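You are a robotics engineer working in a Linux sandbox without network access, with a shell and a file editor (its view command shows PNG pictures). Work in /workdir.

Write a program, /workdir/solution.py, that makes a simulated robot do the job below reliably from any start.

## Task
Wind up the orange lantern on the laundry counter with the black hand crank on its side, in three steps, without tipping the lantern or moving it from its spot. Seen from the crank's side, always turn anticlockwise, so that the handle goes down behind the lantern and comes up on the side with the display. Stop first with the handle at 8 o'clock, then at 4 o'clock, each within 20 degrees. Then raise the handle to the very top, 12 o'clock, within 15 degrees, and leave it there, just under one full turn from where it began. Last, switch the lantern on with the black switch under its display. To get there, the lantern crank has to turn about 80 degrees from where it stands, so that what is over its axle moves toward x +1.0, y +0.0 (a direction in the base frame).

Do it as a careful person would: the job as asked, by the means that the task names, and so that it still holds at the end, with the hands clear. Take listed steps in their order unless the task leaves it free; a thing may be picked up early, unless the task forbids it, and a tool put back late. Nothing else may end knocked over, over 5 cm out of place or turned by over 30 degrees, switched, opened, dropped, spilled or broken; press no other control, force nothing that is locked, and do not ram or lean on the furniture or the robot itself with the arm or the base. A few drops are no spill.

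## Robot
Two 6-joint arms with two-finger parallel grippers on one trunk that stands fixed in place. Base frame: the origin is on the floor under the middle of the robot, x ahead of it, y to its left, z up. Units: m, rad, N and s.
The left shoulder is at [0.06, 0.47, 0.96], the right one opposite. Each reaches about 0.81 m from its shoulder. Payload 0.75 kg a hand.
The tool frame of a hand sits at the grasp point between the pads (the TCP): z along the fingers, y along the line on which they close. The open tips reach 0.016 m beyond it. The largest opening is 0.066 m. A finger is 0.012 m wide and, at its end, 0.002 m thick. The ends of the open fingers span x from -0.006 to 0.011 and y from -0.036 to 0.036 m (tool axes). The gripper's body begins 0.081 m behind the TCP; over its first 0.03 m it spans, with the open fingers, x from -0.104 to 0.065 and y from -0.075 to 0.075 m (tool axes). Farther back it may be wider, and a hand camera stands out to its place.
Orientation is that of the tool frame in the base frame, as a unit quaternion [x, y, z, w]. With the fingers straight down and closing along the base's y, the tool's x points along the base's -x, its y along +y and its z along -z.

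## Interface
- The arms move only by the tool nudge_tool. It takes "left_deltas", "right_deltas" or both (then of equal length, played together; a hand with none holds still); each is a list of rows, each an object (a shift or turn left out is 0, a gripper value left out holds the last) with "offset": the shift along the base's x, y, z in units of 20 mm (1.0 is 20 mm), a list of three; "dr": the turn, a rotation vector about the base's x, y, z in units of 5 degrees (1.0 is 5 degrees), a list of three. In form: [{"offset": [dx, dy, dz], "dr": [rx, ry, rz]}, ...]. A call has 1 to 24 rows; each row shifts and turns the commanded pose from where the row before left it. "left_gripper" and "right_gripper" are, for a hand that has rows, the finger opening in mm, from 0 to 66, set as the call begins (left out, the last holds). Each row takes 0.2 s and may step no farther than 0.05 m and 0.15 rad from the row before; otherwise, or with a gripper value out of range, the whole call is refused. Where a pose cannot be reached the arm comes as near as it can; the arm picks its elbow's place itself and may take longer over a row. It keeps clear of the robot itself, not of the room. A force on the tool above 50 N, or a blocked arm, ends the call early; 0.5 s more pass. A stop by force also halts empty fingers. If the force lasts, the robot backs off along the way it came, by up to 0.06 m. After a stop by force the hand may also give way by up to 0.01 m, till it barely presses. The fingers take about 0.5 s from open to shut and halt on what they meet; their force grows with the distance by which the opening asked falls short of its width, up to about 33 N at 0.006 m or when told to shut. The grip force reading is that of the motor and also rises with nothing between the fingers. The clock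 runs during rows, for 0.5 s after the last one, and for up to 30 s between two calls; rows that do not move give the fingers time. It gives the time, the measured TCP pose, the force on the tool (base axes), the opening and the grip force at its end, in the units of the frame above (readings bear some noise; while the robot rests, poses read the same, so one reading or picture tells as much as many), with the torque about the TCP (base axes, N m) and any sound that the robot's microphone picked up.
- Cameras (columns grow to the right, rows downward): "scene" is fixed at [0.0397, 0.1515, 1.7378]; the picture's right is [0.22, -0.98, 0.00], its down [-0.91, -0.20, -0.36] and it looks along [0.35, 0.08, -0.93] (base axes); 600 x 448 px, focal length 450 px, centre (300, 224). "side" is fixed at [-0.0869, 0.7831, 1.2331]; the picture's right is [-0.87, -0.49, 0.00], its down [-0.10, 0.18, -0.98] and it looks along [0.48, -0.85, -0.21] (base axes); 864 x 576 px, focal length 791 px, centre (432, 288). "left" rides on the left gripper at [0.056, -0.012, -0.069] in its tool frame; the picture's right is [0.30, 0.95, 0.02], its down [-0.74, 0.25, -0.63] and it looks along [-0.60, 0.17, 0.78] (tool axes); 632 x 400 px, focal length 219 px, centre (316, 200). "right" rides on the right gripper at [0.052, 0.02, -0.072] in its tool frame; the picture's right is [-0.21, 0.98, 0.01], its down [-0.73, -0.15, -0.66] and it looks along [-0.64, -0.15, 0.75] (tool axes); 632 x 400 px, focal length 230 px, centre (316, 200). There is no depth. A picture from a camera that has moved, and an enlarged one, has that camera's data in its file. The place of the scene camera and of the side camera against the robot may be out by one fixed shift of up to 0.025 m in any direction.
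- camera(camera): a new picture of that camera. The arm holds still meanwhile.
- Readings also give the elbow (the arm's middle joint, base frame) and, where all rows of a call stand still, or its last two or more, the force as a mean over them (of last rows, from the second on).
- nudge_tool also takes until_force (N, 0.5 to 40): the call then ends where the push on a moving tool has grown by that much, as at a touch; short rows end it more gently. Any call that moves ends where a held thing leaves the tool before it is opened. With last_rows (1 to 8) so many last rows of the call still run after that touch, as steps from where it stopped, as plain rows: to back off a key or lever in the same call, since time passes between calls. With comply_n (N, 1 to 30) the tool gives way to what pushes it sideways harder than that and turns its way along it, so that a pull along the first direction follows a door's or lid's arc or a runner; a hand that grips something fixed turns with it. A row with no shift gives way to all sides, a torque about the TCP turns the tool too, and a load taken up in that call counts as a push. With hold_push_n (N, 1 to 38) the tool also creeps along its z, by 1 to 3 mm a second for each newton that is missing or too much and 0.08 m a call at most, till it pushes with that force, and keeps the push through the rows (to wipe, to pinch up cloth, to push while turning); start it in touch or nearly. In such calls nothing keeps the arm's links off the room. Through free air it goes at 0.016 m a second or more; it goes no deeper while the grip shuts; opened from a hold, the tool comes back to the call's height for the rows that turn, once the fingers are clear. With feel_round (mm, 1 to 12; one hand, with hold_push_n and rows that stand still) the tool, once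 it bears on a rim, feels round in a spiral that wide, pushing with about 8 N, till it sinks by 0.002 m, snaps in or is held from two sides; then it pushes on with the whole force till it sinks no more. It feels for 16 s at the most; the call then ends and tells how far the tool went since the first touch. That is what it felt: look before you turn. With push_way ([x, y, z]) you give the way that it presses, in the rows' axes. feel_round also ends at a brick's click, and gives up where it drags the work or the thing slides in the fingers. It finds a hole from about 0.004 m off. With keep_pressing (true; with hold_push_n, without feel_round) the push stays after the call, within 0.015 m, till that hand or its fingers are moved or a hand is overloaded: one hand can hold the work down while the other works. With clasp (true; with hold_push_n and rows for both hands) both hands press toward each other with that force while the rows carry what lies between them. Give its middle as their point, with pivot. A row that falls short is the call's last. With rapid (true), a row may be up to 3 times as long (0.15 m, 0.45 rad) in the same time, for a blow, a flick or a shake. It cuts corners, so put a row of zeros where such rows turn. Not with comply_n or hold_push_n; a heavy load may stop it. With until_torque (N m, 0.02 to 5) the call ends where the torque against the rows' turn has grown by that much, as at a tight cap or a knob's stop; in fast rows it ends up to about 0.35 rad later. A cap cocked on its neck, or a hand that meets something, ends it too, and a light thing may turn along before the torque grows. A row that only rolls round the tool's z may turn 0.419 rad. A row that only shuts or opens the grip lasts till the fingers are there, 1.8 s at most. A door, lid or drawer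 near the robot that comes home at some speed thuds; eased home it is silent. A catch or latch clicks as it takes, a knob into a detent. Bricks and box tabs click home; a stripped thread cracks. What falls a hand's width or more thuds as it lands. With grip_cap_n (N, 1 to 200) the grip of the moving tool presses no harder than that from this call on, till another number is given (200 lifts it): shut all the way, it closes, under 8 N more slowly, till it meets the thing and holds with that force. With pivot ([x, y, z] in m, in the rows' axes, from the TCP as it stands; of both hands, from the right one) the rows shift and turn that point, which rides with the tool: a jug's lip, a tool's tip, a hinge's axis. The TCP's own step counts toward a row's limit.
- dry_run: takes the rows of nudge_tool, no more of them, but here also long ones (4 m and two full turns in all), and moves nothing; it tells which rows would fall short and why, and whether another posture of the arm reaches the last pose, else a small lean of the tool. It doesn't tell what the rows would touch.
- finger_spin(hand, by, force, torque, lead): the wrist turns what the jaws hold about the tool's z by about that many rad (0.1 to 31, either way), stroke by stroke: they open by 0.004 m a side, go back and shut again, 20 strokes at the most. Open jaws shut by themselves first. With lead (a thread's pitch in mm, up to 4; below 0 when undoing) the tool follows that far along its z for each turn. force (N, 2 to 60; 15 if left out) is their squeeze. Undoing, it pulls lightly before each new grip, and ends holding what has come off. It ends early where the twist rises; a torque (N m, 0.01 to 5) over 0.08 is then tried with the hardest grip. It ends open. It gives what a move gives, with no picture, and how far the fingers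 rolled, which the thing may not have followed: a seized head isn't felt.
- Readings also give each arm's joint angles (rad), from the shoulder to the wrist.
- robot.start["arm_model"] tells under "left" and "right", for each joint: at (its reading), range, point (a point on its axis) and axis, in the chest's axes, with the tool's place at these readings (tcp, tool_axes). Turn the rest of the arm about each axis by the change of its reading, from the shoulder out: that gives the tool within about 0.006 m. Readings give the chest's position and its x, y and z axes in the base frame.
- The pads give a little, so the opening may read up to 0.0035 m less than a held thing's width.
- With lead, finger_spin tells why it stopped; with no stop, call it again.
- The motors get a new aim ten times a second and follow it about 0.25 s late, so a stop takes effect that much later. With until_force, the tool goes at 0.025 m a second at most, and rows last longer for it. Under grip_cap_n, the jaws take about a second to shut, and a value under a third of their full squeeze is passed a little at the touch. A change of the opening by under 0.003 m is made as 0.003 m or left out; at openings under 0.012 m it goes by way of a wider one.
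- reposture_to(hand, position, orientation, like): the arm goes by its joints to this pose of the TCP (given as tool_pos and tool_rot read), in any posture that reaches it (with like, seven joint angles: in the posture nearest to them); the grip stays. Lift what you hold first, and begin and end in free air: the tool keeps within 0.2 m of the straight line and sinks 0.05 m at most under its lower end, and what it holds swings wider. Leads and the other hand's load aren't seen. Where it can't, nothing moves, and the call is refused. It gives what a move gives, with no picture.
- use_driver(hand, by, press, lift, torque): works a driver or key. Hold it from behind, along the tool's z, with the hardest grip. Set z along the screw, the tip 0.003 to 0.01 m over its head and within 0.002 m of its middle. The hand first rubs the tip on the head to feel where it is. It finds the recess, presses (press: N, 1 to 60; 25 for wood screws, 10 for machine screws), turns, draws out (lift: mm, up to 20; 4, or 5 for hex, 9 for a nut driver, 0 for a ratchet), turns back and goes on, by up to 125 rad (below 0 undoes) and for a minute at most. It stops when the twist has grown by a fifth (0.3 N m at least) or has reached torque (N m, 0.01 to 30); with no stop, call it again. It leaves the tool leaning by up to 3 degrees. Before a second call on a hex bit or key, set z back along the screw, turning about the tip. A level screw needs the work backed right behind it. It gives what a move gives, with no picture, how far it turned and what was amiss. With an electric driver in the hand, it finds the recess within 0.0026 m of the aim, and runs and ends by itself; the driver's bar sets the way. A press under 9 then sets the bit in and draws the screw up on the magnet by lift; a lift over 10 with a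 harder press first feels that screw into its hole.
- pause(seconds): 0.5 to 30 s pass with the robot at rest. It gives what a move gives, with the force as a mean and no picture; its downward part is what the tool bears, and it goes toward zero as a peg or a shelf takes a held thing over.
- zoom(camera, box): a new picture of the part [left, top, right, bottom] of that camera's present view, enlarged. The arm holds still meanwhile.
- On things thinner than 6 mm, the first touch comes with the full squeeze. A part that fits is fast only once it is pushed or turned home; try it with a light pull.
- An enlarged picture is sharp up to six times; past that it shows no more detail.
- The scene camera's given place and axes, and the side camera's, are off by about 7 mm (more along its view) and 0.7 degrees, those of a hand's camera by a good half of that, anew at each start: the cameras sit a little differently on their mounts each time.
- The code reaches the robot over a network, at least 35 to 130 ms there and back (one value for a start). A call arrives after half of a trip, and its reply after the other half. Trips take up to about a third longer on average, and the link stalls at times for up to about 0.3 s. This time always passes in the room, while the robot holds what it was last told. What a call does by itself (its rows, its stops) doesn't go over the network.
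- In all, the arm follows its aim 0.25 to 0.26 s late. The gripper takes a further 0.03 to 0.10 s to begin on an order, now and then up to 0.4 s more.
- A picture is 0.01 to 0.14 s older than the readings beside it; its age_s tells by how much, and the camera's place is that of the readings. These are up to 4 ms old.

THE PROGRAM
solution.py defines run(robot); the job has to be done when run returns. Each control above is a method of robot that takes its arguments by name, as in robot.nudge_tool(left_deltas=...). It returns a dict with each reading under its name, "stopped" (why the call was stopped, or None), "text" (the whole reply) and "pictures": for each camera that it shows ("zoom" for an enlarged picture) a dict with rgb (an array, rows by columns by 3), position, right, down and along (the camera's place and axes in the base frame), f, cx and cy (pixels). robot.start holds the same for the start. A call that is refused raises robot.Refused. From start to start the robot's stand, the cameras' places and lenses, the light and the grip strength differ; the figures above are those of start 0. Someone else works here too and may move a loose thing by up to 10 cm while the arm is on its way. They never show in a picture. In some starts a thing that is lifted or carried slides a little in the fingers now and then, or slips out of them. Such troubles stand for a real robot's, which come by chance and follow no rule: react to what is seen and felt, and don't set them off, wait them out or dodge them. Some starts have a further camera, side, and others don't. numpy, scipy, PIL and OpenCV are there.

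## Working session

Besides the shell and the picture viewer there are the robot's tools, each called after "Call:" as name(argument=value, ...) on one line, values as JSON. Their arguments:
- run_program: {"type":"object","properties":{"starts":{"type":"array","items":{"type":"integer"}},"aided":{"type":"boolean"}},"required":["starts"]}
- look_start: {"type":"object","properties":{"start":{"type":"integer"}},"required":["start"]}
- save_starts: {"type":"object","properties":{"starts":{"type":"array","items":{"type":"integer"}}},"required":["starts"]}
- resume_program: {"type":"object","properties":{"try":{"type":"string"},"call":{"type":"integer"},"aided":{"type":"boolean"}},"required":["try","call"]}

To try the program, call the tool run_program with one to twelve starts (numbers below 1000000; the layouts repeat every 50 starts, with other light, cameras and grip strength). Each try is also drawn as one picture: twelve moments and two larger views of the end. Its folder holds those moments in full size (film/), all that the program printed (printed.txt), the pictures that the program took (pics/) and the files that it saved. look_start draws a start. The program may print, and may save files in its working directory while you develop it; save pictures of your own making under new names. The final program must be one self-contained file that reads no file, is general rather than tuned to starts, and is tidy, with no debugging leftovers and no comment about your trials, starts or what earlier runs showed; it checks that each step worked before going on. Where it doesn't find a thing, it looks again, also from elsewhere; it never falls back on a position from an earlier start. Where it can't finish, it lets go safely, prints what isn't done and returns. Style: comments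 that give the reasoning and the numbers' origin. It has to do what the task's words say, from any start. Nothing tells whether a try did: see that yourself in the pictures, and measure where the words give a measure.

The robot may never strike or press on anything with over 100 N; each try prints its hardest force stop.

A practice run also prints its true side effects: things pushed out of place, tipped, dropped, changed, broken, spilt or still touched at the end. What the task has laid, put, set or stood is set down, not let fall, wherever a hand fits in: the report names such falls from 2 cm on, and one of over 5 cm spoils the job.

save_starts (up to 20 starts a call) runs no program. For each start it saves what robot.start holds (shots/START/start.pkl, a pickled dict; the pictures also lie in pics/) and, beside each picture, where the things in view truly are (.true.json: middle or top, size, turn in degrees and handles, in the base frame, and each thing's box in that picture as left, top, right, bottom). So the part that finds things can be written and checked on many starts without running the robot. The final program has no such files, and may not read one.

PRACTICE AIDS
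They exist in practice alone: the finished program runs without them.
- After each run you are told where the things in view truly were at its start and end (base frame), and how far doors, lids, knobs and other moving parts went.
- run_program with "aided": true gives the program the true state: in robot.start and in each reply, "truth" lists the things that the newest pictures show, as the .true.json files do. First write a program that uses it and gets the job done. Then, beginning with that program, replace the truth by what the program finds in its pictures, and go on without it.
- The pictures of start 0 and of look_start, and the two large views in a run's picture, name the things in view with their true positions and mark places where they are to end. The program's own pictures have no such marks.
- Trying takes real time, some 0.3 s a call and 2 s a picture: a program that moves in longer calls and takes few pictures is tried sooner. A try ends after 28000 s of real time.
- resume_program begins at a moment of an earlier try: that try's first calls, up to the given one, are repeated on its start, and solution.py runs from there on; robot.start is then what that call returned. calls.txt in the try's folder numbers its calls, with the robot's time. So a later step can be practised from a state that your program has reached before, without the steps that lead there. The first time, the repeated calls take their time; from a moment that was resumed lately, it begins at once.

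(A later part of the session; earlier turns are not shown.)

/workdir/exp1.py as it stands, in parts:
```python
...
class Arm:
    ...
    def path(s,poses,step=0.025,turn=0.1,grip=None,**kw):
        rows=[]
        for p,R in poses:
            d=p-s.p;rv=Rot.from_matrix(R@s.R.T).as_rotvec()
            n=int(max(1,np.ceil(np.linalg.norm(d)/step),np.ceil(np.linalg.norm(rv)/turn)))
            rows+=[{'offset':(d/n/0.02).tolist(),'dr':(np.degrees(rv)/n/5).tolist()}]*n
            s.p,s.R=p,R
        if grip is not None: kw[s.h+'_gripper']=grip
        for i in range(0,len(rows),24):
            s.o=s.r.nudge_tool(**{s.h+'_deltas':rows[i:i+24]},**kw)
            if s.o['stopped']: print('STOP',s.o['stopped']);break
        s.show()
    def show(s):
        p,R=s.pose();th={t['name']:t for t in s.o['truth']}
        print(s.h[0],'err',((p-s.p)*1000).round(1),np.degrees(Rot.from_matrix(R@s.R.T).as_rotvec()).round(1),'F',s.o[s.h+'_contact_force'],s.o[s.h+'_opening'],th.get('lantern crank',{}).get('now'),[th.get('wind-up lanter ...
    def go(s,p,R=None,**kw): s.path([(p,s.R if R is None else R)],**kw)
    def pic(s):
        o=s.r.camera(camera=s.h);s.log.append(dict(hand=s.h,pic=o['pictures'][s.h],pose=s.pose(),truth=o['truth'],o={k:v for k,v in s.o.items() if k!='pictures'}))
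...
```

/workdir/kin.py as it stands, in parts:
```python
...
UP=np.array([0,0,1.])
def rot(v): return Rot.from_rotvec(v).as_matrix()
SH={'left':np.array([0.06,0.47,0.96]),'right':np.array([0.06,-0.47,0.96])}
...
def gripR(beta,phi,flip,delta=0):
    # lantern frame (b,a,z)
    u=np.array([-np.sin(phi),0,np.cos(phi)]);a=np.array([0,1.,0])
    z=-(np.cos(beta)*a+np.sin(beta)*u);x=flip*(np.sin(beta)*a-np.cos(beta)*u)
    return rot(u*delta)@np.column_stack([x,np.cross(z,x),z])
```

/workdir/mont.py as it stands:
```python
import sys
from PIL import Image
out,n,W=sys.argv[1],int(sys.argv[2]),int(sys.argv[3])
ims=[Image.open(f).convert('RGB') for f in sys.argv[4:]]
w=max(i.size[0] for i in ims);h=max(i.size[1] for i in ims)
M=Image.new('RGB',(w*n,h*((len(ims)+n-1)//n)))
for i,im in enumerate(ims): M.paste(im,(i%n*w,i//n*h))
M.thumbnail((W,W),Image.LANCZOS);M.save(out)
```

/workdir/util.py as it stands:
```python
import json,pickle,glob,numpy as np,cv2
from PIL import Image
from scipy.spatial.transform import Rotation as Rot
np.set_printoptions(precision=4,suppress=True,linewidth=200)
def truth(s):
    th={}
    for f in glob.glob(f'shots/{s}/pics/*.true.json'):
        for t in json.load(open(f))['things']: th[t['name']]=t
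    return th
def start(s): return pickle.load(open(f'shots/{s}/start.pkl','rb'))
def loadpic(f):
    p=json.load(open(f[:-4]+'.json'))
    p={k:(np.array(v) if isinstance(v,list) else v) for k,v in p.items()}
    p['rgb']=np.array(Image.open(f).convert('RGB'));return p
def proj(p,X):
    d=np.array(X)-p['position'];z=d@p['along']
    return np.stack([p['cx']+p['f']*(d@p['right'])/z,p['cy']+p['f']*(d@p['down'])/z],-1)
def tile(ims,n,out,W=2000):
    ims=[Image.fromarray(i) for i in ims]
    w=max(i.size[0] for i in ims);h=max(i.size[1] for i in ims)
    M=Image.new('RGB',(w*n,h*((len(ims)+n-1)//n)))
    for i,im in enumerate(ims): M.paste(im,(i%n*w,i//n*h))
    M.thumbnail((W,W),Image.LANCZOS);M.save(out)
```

View /workdir/pics/a.png

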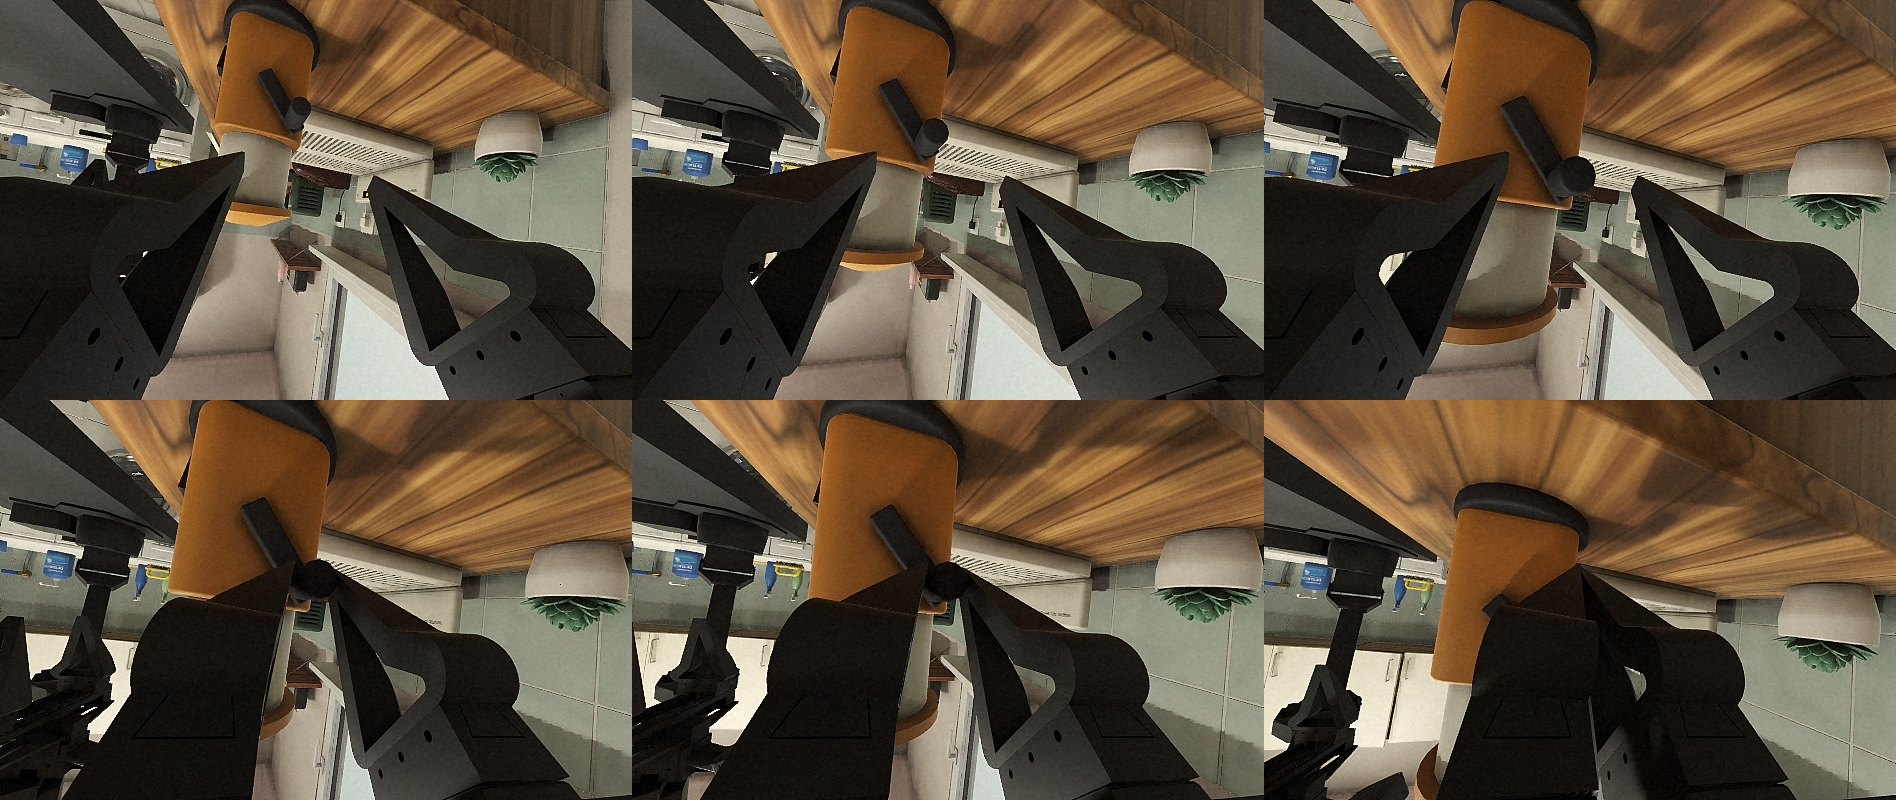

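View /workdir/runs/005_start1/film.png

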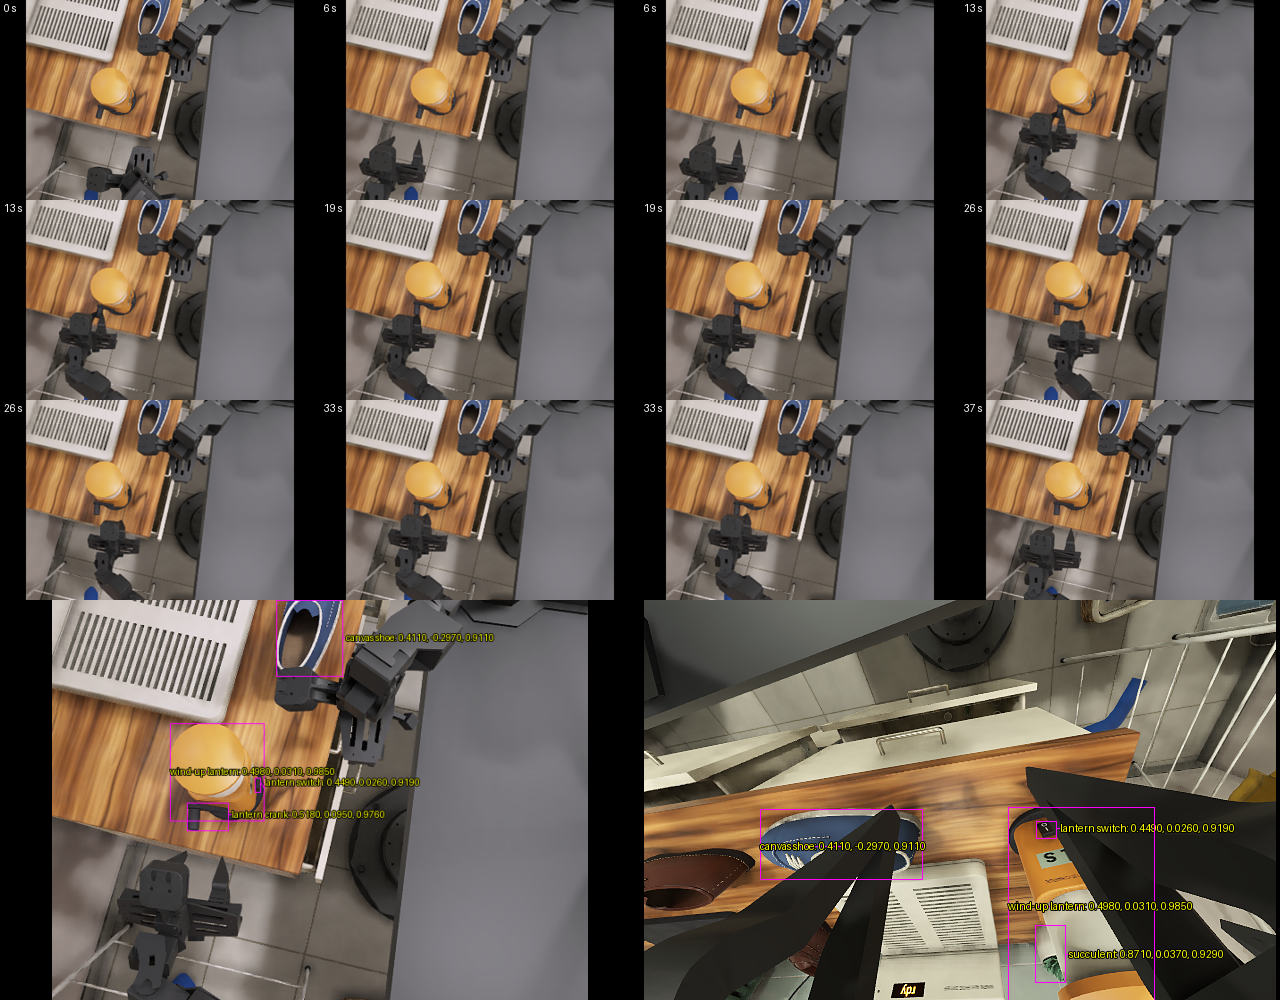

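```bash
cd /workdir; cat >> kin.py <<'E'
class Chain:
    J=[0,1,3,4,5,6]
    def __init__(s,start,hand):
        m=start['arm_model'][hand];c=np.array(start['chest position']);A=np.array(start['chest axes']).T
        s.at=np.array(m['at'])[s.J];ax=np.array(m['axis'])[s.J]@A.T;s.ax=ax/np.linalg.norm(ax,axis=1)[:,None]
        s.pt=np.array(m['point'])[s.J]@A.T+c;s.tcp=A@m['tcp']+c;s.R=Rot.from_matrix(A@np.array(m['tool_axes']).T).as_matrix()
    def fk(s,q):
        R=np.eye(3);t=np.zeros(3);P=[];W=[]
        for a,p,d in zip(s.ax,s.pt,q-s.at):
            P.append(R@p+t);W.append(R@a);Q=rot(a*d);t=t+R@(p-Q@p);R=R@Q
        x=R@s.tcp+t;P=np.array(P);W=np.array(W)
        return x,R@s.R,np.vstack([np.cross(W,x-P).T,W.T])
    def ik(s,p,R,q):
        q=q.copy()
        for _ in range(20):
            x,Q,J=s.fk(q);q+=np.linalg.solve(J.T@J+1e-7*np.eye(6),J.T@np.r_[p-x,Rot.from_matrix(R@Q.T).as_rotvec()])
        return q
E
python3 - <<'E'
s=open('/workdir/exp1.py').read()
s=s[:s.index('def run')]
s=s.replace("        s.show()\n","        s.show();s.log.append(dict(hand=s.h,cmd=(s.p,s.R),kw=kw,o={k:v for k,v in s.o.items() if k!='pictures'}))\n")
open('/workdir/armx.py','w').write(s)
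E
cat > exp2.py <<'E'
def run(robot):
    log=[]
    th={t['name']:t for t in robot.start['truth']};L=th['wind-up lantern']
    C=np.array([*L['centre'][:2],L['foot_top_z'][0]]);RL=rot(UP*np.radians(L['yaw']+90))
    A=Arm(robot,'left',log);B=Arm(robot,'right',log)
    R=RL@gripR(np.radians(42),np.radians(np.clip((-105-L['yaw']),0,40)),1)
    H=lambda t:C+RL@np.array([0.045*np.sin(np.radians(t)),0.076,0.08+0.045*np.cos(np.radians(t))])
    A.go(A.p+[0,0.03,0.05])
    A.go(H(40)-0.11*R[:,2],R);A.pic()
    rng=np.random.default_rng(0)
    for i in range(14):
        A.go(H(40)-0.09*R[:,2]+rng.uniform(-0.025,0.025,3),rot(rng.uniform(-.1,.1,3))@R);A.path([(A.p,A.R)]*3);A.pic()
    h=C-SH['right'];h[2]=0;h/=np.linalg.norm(h);e=np.radians(30)
    z=h*np.cos(e)-UP*np.sin(e);y=np.cross(UP,h);RB=np.column_stack([np.cross(y,z),y,z])
    T=C+0.222*UP
    B.go(B.p+[0,0,0.1])
    for i in range(14):
        B.go(T+0.075*UP-0.06*h+rng.uniform(-0.025,0.025,3),rot(rng.uniform(-.1,.1,3))@RB);B.path([(B.p,B.R)]*3);B.pic()
    pickle.dump(log,open('log.pkl','wb'))
E
cat kin.py armx.py exp2.py > solution.py
```

```text
(no output)
```

Call:
run_program(starts=[1,6], aided=true)

```text
start 1: the program ran to its end; ended at 81 s after 88 calls; force stops 0; side effects: none; picture: runs/006_start1/film.png
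truly, at the start (base frame, m): lantern crank middle [0.506, 0.106, 0.98], turned to 40.0 degrees (shut 0.0, open 360.0); lantern switch middle [0.43, 0.051, 0.919], turned to -10.0 degrees (shut -10.0, open 10.0); wind-up lantern middle [0.48, 0.047, 0.985], turned -94.0 degrees; canvas shoe middle [0.411, -0.297, 0.911], turned -8.0 degrees; hand towel middle [0.571, 0.517, 0.936], its own corners [[0.398, 0.509, 0.818], [0.72, 0.492, 0.807], [0.733, 0.507, 0.839], [0.42, 0.553, 0.819]], 12% lying open; tea towel middle [0.699, 0.421, 1.188], its own corners [[0.555, 0.431, 1.085], [0.826, 0.394, 1.094], [0.838, 0.422, 1.087], [0.567, 0.449, 1.096]], 12% lying open
truly, at the end (base frame, m): lantern crank middle [0.505, 0.114, 0.98], turned to 40.0 degrees (shut 0.0, open 360.0); lantern switch middle [0.427, 0.062, 0.919], turned to -10.0 degrees (shut -10.0, open 10.0); wind-up lantern middle [0.476, 0.056, 0.985], turned -97.0 degrees; tea towel middle [0.699, 0.421, 1.188], its own corners [[0.555, 0.431, 1.085], [0.826, 0.394, 1.094], [0.838, 0.422, 1.087], [0.567, 0.449, 1.096]], 12% lying open; hand towel middle [0.571, 0.517, 0.936], its own corners [[0.398, 0.509, 0.818], [0.72, 0.492, 0.807], [0.733, 0.507, 0.839], [0.42, 0.553, 0.819]], 12% lying open; succulent middle [0.871, 0.037, 0.929], turned 15.0 degrees; canvas shoe middle [0.411, -0.297, 0.911], turned -8.0 degrees; shoe dryer middle [0.685, -0.248, 0.944], turned -95.0 degrees
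truly, parts that move: lantern crank turns from 0 (shut) to 360 (open) degrees: 40 at the start, 40 to 40 on the way, 40 at the end; lantern switch turns from -10 (shut) to 10 (open) degrees: -10 at the start, -10 to -10 on the way, -10 at the end
   5.8 -51.8] [-0.8  1.7  1.3] F [13.3, 18.1, 4.4] 0.0659 40.0 [[0.48, 0.047, 0.985], -94.0, 0]
r err [ -2.7  -0.1 -35.4] [-0.1  0.5  1.1] F [-15.5, -15.1, -9.2] 0.0659 40.0 [[0.48, 0.047, 0.985], -94.0, 0]
r err [ -2.6   0.3 -35.5] [0.1 0.7 1.2] F [-14.8, -13.6, -7.2] 0.0659 40.0 [[0.48, 0.047, 0.985], -94.0, 0]
r err [  3.5   4.7 -59.1] [-1.5  2.3  1.4] F [-1.0, -3.0, -10.1] 0.0659 40.0 [[0.48, 0.047, 0.985], -94.0, 0]
r err [  3.3   3.8 -56.5] [-1.7  2.1  1.1] F [-1.2, -3.9, -10.0] 0.0659 40.0 [[0.48, 0.047, 0.985], -94.0, 0]
r err [ -2.6   0.2 -35.7] [0.3 0.7 0.9] F [-15.7, -17.5, -13.1] 0.0659 40.0 [[0.48, 0.047, 0.985], -94.0, 0]
r err [ -2.6   0.5 -35.4] [0.3 0.7 1. ] F [-14.8, -17.8, -14.2] 0.0659 40.0 [[0.48, 0.047, 0.985], -94.0, 0]
r err [  2.9   5.1 -52.8] [-1.2  1.8  1.1] F [12.4, 17.8, 7.6] 0.0659 40.0 [[0.48, 0.047, 0.985], -94.0, 0]
r err [  2.6   5.3 -52.8] [-1.   1.8  1.3] F [12.0, 16.7, 6.2] 0.0659 40.0 [[0.48, 0.047, 0.985], -94.0, 0]
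r err [ -1.7  -0.9 -35.2] [0.1 0.8 1.2] F [-14.7, -13.8, -9.0] 0.0659 40.0 [[0.48, 0.047, 0.985], -94.0, 0]
r err [ -1.7  -0.9 -35.3] [0.1 0.9 1.2] F [-15.1, -13.9, -8.7] 0.0659 40.0 [[0.48, 0.047, 0.985], -94.0, 0]
r err [  0.1  -3.4 -35.5] [-0.1  0.6  1. ] F [-13.5, -15.7, -10.1] 0.0659 40.0 [[0.48, 0.047, 0.985], -94.0, 0]
r err [ -0.2  -2.7 -35.4] [0.  0.6 0.9] F [-14.1, -15.8, -9.0] 0.0659 40.0 [[0.48, 0.047, 0.985], -94.0, 0]
r err [  0.9   0.7 -47.4] [-0.6  1.9  1.4] F [-3.9, -5.9, -6.3] 0.0659 40.0 [[0.48, 0.047, 0.985], -94.0, 0]
r err [  1.4  -0.  -47.8] [-0.7  1.8  1.2] F [-3.7, -6.3, -6.3] 0.0659 40.0 [[0.48, 0.047, 0.985], -94.0, 0]
r err [  6.7  -1.2 -45. ] [-1.  1.  1.] F [14.4, 14.8, 7.6] 0.0659 40.0 [[0.476, 0.056, 0.985], -97.0, 0]
r err [  6.2  -0.9 -45.1] [-0.9  1.1  1.1] F [14.3, 14.0, 7.4] 0.0659 40.0 [[0.476, 0.056, 0.985], -97.0, 0]
r err [  2.8   3.5 -50.1] [-0.9  2.1  1.1] F [13.4, 14.4, 4.1] 0.0659 40.0 [[0.476, 0.056, 0.985], -97.0, 0]
r err [  2.3   2.9 -50.8] [-1.1  2.   1.2] F [13.7, 14.8, 4.4] 0.0659 40.0 [[0.476, 0.056, 0.985], -97.0, 0]
r err [ -3.3  -1.1 -35. ] [0.2 1.1 1.2] F [-14.7, -15.7, -11.1] 0.0659 40.0 [[0.476, 0.056, 0.985], -97.0, 0]
r err [ -2.8  -0.7 -34.9] [0.3 1.1 1.3] F [-14.8, -16.2, -11.9] 0.0659 40.0 [[0.476, 0.056, 0.985], -97.0, 0]
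r err [ -0.8  -1.2 -36.8] [-0.4  1.5  1. ] F [-13.1, -16.5, -8.2] 0.0659 40.0 [[0.476, 0.056, 0.985], -97.0, 0]
r err [ -1.   -0.5 -37. ] [-0.3  1.5  1. ] F [-13.2, -15.9, -7.5] 0.0659 40.0 [[0.476, 0.056, 0.985], -97.0, 0]

start 6: the program ran to its end; ended at 77 s after 88 calls; force stops 0; side effects: none; picture: runs/006_start6/film.png
truly, at the start (base frame, m): lantern crank middle [0.518, 0.116, 0.983], turned to 40.0 degrees (shut 0.0, open 360.0); lantern switch middle [0.425, 0.109, 0.922], turned to -10.0 degrees (shut -10.0, open 10.0); wind-up lantern middle [0.464, 0.08, 0.988], turned -126.0 degrees; canvas shoe middle [0.471, -0.258, 0.914], turned 3.0 degrees; shoe dryer button middle [0.576, -0.285, 0.897], slid to -0.0 (shut 0.0, open 0.003)
truly, at the end (base frame, m): lantern crank middle [0.518, 0.116, 0.983], turned to 40.0 degrees (shut 0.0, open 360.0); lantern switch middle [0.425, 0.109, 0.922], turned to -10.0 degrees (shut -10.0, open 10.0); wind-up lantern middle [0.464, 0.08, 0.988], turned -126.0 degrees; tea towel middle [0.583, 0.516, 1.191], its own corners [[0.437, 0.505, 1.088], [0.709, 0.507, 1.091], [0.723, 0.54, 1.095], [0.452, 0.525, 1.1]], 14% lying open; succulent middle [0.859, 0.157, 0.93], turned 26.0 degrees; canvas shoe middle [0.471, -0.258, 0.914], turned 3.0 degrees; hand towel middle [0.445, 0.592, 0.939], its own corners [[0.275, 0.561, 0.821], [0.595, 0.585, 0.809], [0.608, 0.601, 0.844], [0.292, 0.61, 0.823]], 11% lying open
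truly, parts that move: lantern crank turns from 0 (shut) to 360 (open) degrees: 40 at the start, 40 to 40 on the way, 40 at the end; lantern switch turns from -10 (shut) to 10 (open) degrees: -10 at the start, -10 to -10 on the way, -10 at the end; shoe dryer button slides from 0 (shut) to 3 (open) mm: -0 at the start, -0 to -0 on the way, -0 at the end
 0]
r err [  5.6   6.8 -36.2] [-1.2  1.1  1.2] F [14.0, 19.3, 6.1] 0.066 40.0 [[0.464, 0.08, 0.988], -126.0, 0]
r err [ -0.8  -0.4 -18.4] [-0.   0.6  0.8] F [-15.5, -17.9, -10.2] 0.066 40.0 [[0.464, 0.08, 0.988], -126.0, 0]
r err [ -0.8  -0.1 -18.2] [0.1 0.7 0.9] F [-16.2, -17.8, -9.2] 0.066 40.0 [[0.464, 0.08, 0.988], -126.0, 0]
r err [  5.3   6.8 -43.2] [-1.7  2.   1.3] F [0.4, -2.1, -9.1] 0.066 40.0 [[0.464, 0.08, 0.988], -126.0, 0]
r err [  5.5   6.4 -42.8] [-1.9  1.9  1.3] F [-0.9, -2.1, -10.1] 0.066 40.0 [[0.464, 0.08, 0.988], -126.0, 0]
r err [ -2.    1.3 -17.8] [0.1 0.7 1. ] F [-16.7, -21.0, -15.3] 0.066 40.0 [[0.464, 0.08, 0.988], -126.0, 0]
r err [ -2.1   1.4 -17.6] [0.1 0.8 1. ] F [-17.6, -22.7, -16.7] 0.066 40.0 [[0.464, 0.08, 0.988], -126.0, 0]
r err [  5.8   6.1 -34.2] [-1.4  1.8  0.9] F [13.9, 20.3, 8.5] 0.066 40.0 [[0.464, 0.08, 0.988], -126.0, 0]
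r err [  5.2   5.7 -34.8] [-1.4  1.8  1. ] F [14.0, 21.3, 10.0] 0.066 40.0 [[0.464, 0.08, 0.988], -126.0, 0]
r err [-1.3  1.2 -9.2] [0.8 0.1 1.1] F [1.3, 2.5, 4.6] 0.066 40.0 [[0.464, 0.08, 0.988], -126.0, 0]
r err [ -1.4   1.5 -10.5] [0.8 0.2 1.2] F [1.6, 3.4, 6.8] 0.066 40.0 [[0.464, 0.08, 0.988], -126.0, 0]
r err [  0.6  -2.4 -18.8] [-0.2  0.5  0.9] F [-14.0, -17.7, -11.2] 0.066 40.0 [[0.464, 0.08, 0.988], -126.0, 0]
r err [ -0.4  -1.4 -18.4] [0.2 1.  0.9] F [-13.9, -16.4, -9.1] 0.066 40.0 [[0.464, 0.08, 0.988], -126.0, 0]
r err [  3.2   2.2 -30.2] [-0.6  1.3  1. ] F [-2.3, -4.3, -3.7] 0.066 40.0 [[0.464, 0.08, 0.988], -126.0, 0]
r err [  3.4   2.1 -30.2] [-0.6  1.3  1. ] F [-1.5, -4.8, -4.4] 0.066 40.0 [[0.464, 0.08, 0.988], -126.0, 0]
r err [  4.8   5.2 -36.9] [-1.1  1.7  0.9] F [15.8, 19.1, 5.6] 0.066 40.0 [[0.464, 0.08, 0.988], -126.0, 0]
r err [  4.4   4.5 -37.6] [-1.1  1.7  0.9] F [15.2, 19.7, 5.1] 0.066 40.0 [[0.464, 0.08, 0.988], -126.0, 0]
r err [  4.5   4.5 -31.2] [-1.1  1.7  1.2] F [14.7, 16.7, 6.1] 0.066 40.0 [[0.464, 0.08, 0.988], -126.0, 0]
r err [  4.4   4.1 -32.3] [-1.2  1.6  1.3] F [13.7, 18.3, 5.9] 0.066 40.0 [[0.464, 0.08, 0.988], -126.0, 0]
r err [ -1.6   0.5 -17.2] [0.5 1.  1.3] F [-14.6, -18.3, -11.7] 0.066 40.0 [[0.464, 0.08, 0.988], -126.0, 0]
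r err [ -1.1   0.1 -16.8] [0.2 1.  1.3] F [-14.6, -18.2, -14.0] 0.066 40.0 [[0.464, 0.08, 0.988], -126.0, 0]
r err [ -0.1  -2.8 -19.1] [-0.3  1.2  0.9] F [-14.9, -18.5, -10.4] 0.066 40.0 [[0.464, 0.08, 0.988], -126.0, 0]
r err [ -0.   -1.9 -19.4] [-0.2  1.1  0.9] F [-14.4, -19.5, -10.5] 0.066 40.0 [[0.464, 0.08, 0.988], -126.0, 0]
```

```bash
cd /workdir; grep -n -E "^r|STOP" runs/006_start1/printed.txt | head -5; grep -E "^l" runs/006_start6/printed.txt | sed -n '1~3p' | cut -c1-90; cat > c4.py <<'E'
from util import *;from kin import *
for s in (1,6):
    log=pickle.load(open(f'runs/006_start{s}/log.pkl','rb'))
    base=set(start(s))|{'truth','left_mean force','right_mean force'}
    for i,e in enumerate(log):
        x={k:v for k,v in e['o'].items() if k not in base and 'allow' not in k}
        if x and 'cmd' in e: print(s,i,x)
E
python3 c4.py
```

```text
31:r err [  5.1   8.4 -32.3] [ 2.9 -1.7  0. ] F [-7.5, -12.8, -17.9] 0.0659 40.0 [[0.48, 0.047, 0.985], -94.0, 0]
32:r err [ -0.6   4.8 -42.3] [-0.8  1.2  1.1] F [7.2, 10.0, 6.7] 0.0659 40.0 [[0.48, 0.047, 0.985], -94.0, 0]
33:r err [ -0.3   4.7 -43.7] [-0.6  1.2  1.4] F [10.6, 11.9, 7.0] 0.0659 40.0 [[0.48, 0.047, 0.985], -94.0, 0]
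34:r err [ -3.8  -0.2 -34. ] [0.1 0.3 1.4] F [-15.4, -15.6, -5.7] 0.0659 40.0 [[0.48, 0.047, 0.985], -94.0, 0]
35:r err [ -3.3  -0.1 -33.9] [0.2 0.5 1.5] F [-15.3, -14.8, -6.1] 0.0659 40.0 [[0.48, 0.047, 0.985], -94.0, 0]
l err [ 3.9 -2.  -6.3] [0.6 0.6 0.1] F [-3.9, 3.0, -11.4] 0.066 40.0 [[0.464, 0.08, 0.988]
l err [-62.5   4.6  30.9] [10.5 14.8 24.3] F [12.2, -2.6, 6.0] 0.066 40.0 [[0.464, 0.08, 0
l err [-64.    7.5  42.5] [11.1 11.8 24.3] F [-4.1, 3.0, 4.7] 0.066 40.0 [[0.464, 0.08, 0.
l err [-58.1   0.7  24.8] [11.  14.8 24.3] F [-15.7, 5.5, -6.1] 0.066 40.0 [[0.464, 0.08, 
l err [-60.8  -5.   35. ] [10.9  9.8 25.3] F [1.0, -1.6, 7.1] 0.066 40.0 [[0.464, 0.08, 0.
l err [-53.3  -4.5  12.6] [12.1 13.8 24.8] F [23.9, -8.0, 4.3] 0.066 40.0 [[0.464, 0.08, 0
l err [-52.8  -5.   10.6] [14.4 13.9 24. ] F [26.4, -9.4, 4.0] 0.066 40.0 [[0.464, 0.08, 0
l err [-59.7   1.   25.4] [10.3 10.4 26.2] F [-18.0, 7.7, -7.6] 0.066 40.0 [[0.464, 0.08, 
l err [-53.8  -4.6  11.6] [11. 16. 24.] F [20.9, -7.7, 2.5] 0.066 40.0 [[0.464, 0.08, 0.98
l err [-58.    0.4  28. ] [ 9.4 13.3 25.4] F [-13.5, 2.9, -4.6] 0.066 40.0 [[0.464, 0.08, 
1 45 {'right hand out of reach, approached as far as the arm can': 'row 4 (row 4: joint 5 at its end (1 is at the shoulder); short by 0.016 m and 0.0 rad)'}
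6 1 {'the left forearm leant on something, up to 20 N': '', 'stops so far': 1, 'stopped in row 22 (left hand)': 'the arm was blocked; the commanded pose is now the measured one'}
6 3 {'the left forearm leant on something, up to 7 N': '', 'stops so far': 1}
6 4 {'the left forearm leant on something, up to 6 N': '', 'stops so far': 1}
6 6 {'the left forearm leant on something, up to 13 N': '', 'stops so far': 1}
6 7 {'the left upper arm leant on something, up to 10 N': '', 'stops so far': 1}
6 9 {'the left upper arm leant on something, up to 14 N': '', 'stops so far': 1}
6 10 {'the left upper arm leant on something, up to 9 N': '', 'stops so far': 1}
6 12 {'the left upper arm leant on something, up to 9 N': '', 'stops so far': 2, 'stopped in row 2 (left hand)': 'the arm was blocked (upper arm on something outside); the commanded pose is now the measured one'}
6 13 {'the left upper arm leant on something, up to 5 N': '', 'stops so far': 2}
6 15 {'the left upper arm leant on something, up to 15 N': '', 'stops so far': 2}
6 16 {'the left upper arm leant on something, up to 8 N': '', 'stops so far': 2}
6 18 {'the left upper arm leant on something, up to 9 N': '', 'stops so far': 2}
6 19 {'the left upper arm leant on something, up to 7 N': '', 'stops so far': 2}
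6 21 {'the left upper arm leant on something, up to 9 N': '', 'stops so far': 2}
6 22 {'the left upper arm leant on something, up to 5 N': '', 'stops so far': 2}
6 24 {'the left upper arm leant on something, up to 5 N': '', 'stops so far': 2}
6 25 {'stops so far': 2}
6 27 {'the left upper arm leant on something, up to 6 N': '', 'stops so far': 2}
6 28 {'stops so far': 2}
6 30 {'the left upper arm leant on something, up to 6 N': '', 'stops so far': 2}
6 31 {'stops so far': 2}
6 33 {'stops so far': 2}
6 34 {'stops so far': 2}
6 36 {'the left upper arm leant on something, up to 6 N': '', 'stops so far': 2}
6 37 {'the left upper arm leant on something, up to 6 N': '', 'stops so far': 2}
6 39 {'the left upper arm leant on something, up to 5 N': '', 'stops so far': 2}
6 40 {'the left upper arm leant on something, up to 6 N': '', 'stops so far': 2}
6 42 {'the left upper arm leant on something, up to 18 N': '', 'stops so far': 2}
6 43 {'stops so far': 2}
6 45 {'right hand out of reach, approached as far as the arm can': 'row 5 (row 5: joint 5 at its end (1 is at the shoulder); short by 0.015 m and 0.0 rad)', 'stops so far': 2}
6 46 {'stops so far': 2}
6 47 {'stops so far': 2}
6 49 {'stops so far': 2}
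6 50 {'stops so far': 2}
6 52 {'stops so far': 2}
6 53 {'stops so far': 2}
6 55 {'stops so far': 2}
6 56 {'stops so far': 2}
6 58 {'stops so far': 2}
6 59 {'stops so far': 2}
6 61 {'stops so far': 2}
6 62 {'stops so far': 2}
6 64 {'stops so far': 2}
6 65 {'stops so far': 2}
6 67 {'stops so far': 2}
6 68 {'stops so far': 2}
6 70 {'stops so far': 2}
6 71 {'stops so far': 2}
6 73 {'stops so far': 2}
6 74 {'stops so far': 2}
6 76 {'stops so far': 2}
6 77 {'stops so far': 2}
6 79 {'stops so far': 2}
6 80 {'stops so far': 2}
6 82 {'stops so far': 2}
6 83 {'stops so far': 2}
6 85 {'stops so far': 2}
6 86 {'stops so far': 2}
```

```bash
cd /workdir; python3 mont.py pics/b.png 4 2000 $(for s in 12 13 15 16 17 20 21 23 24 26 27 28; do echo shots/$s/pics/000_side.png; done); python3 mont.py pics/a.png 2 1700 shots/17/pics/000_scene.png shots/25/pics/000_scene.png shots/8/pics/000_side.png shots/10/pics/000_side.png
```

```text
(no output)
```

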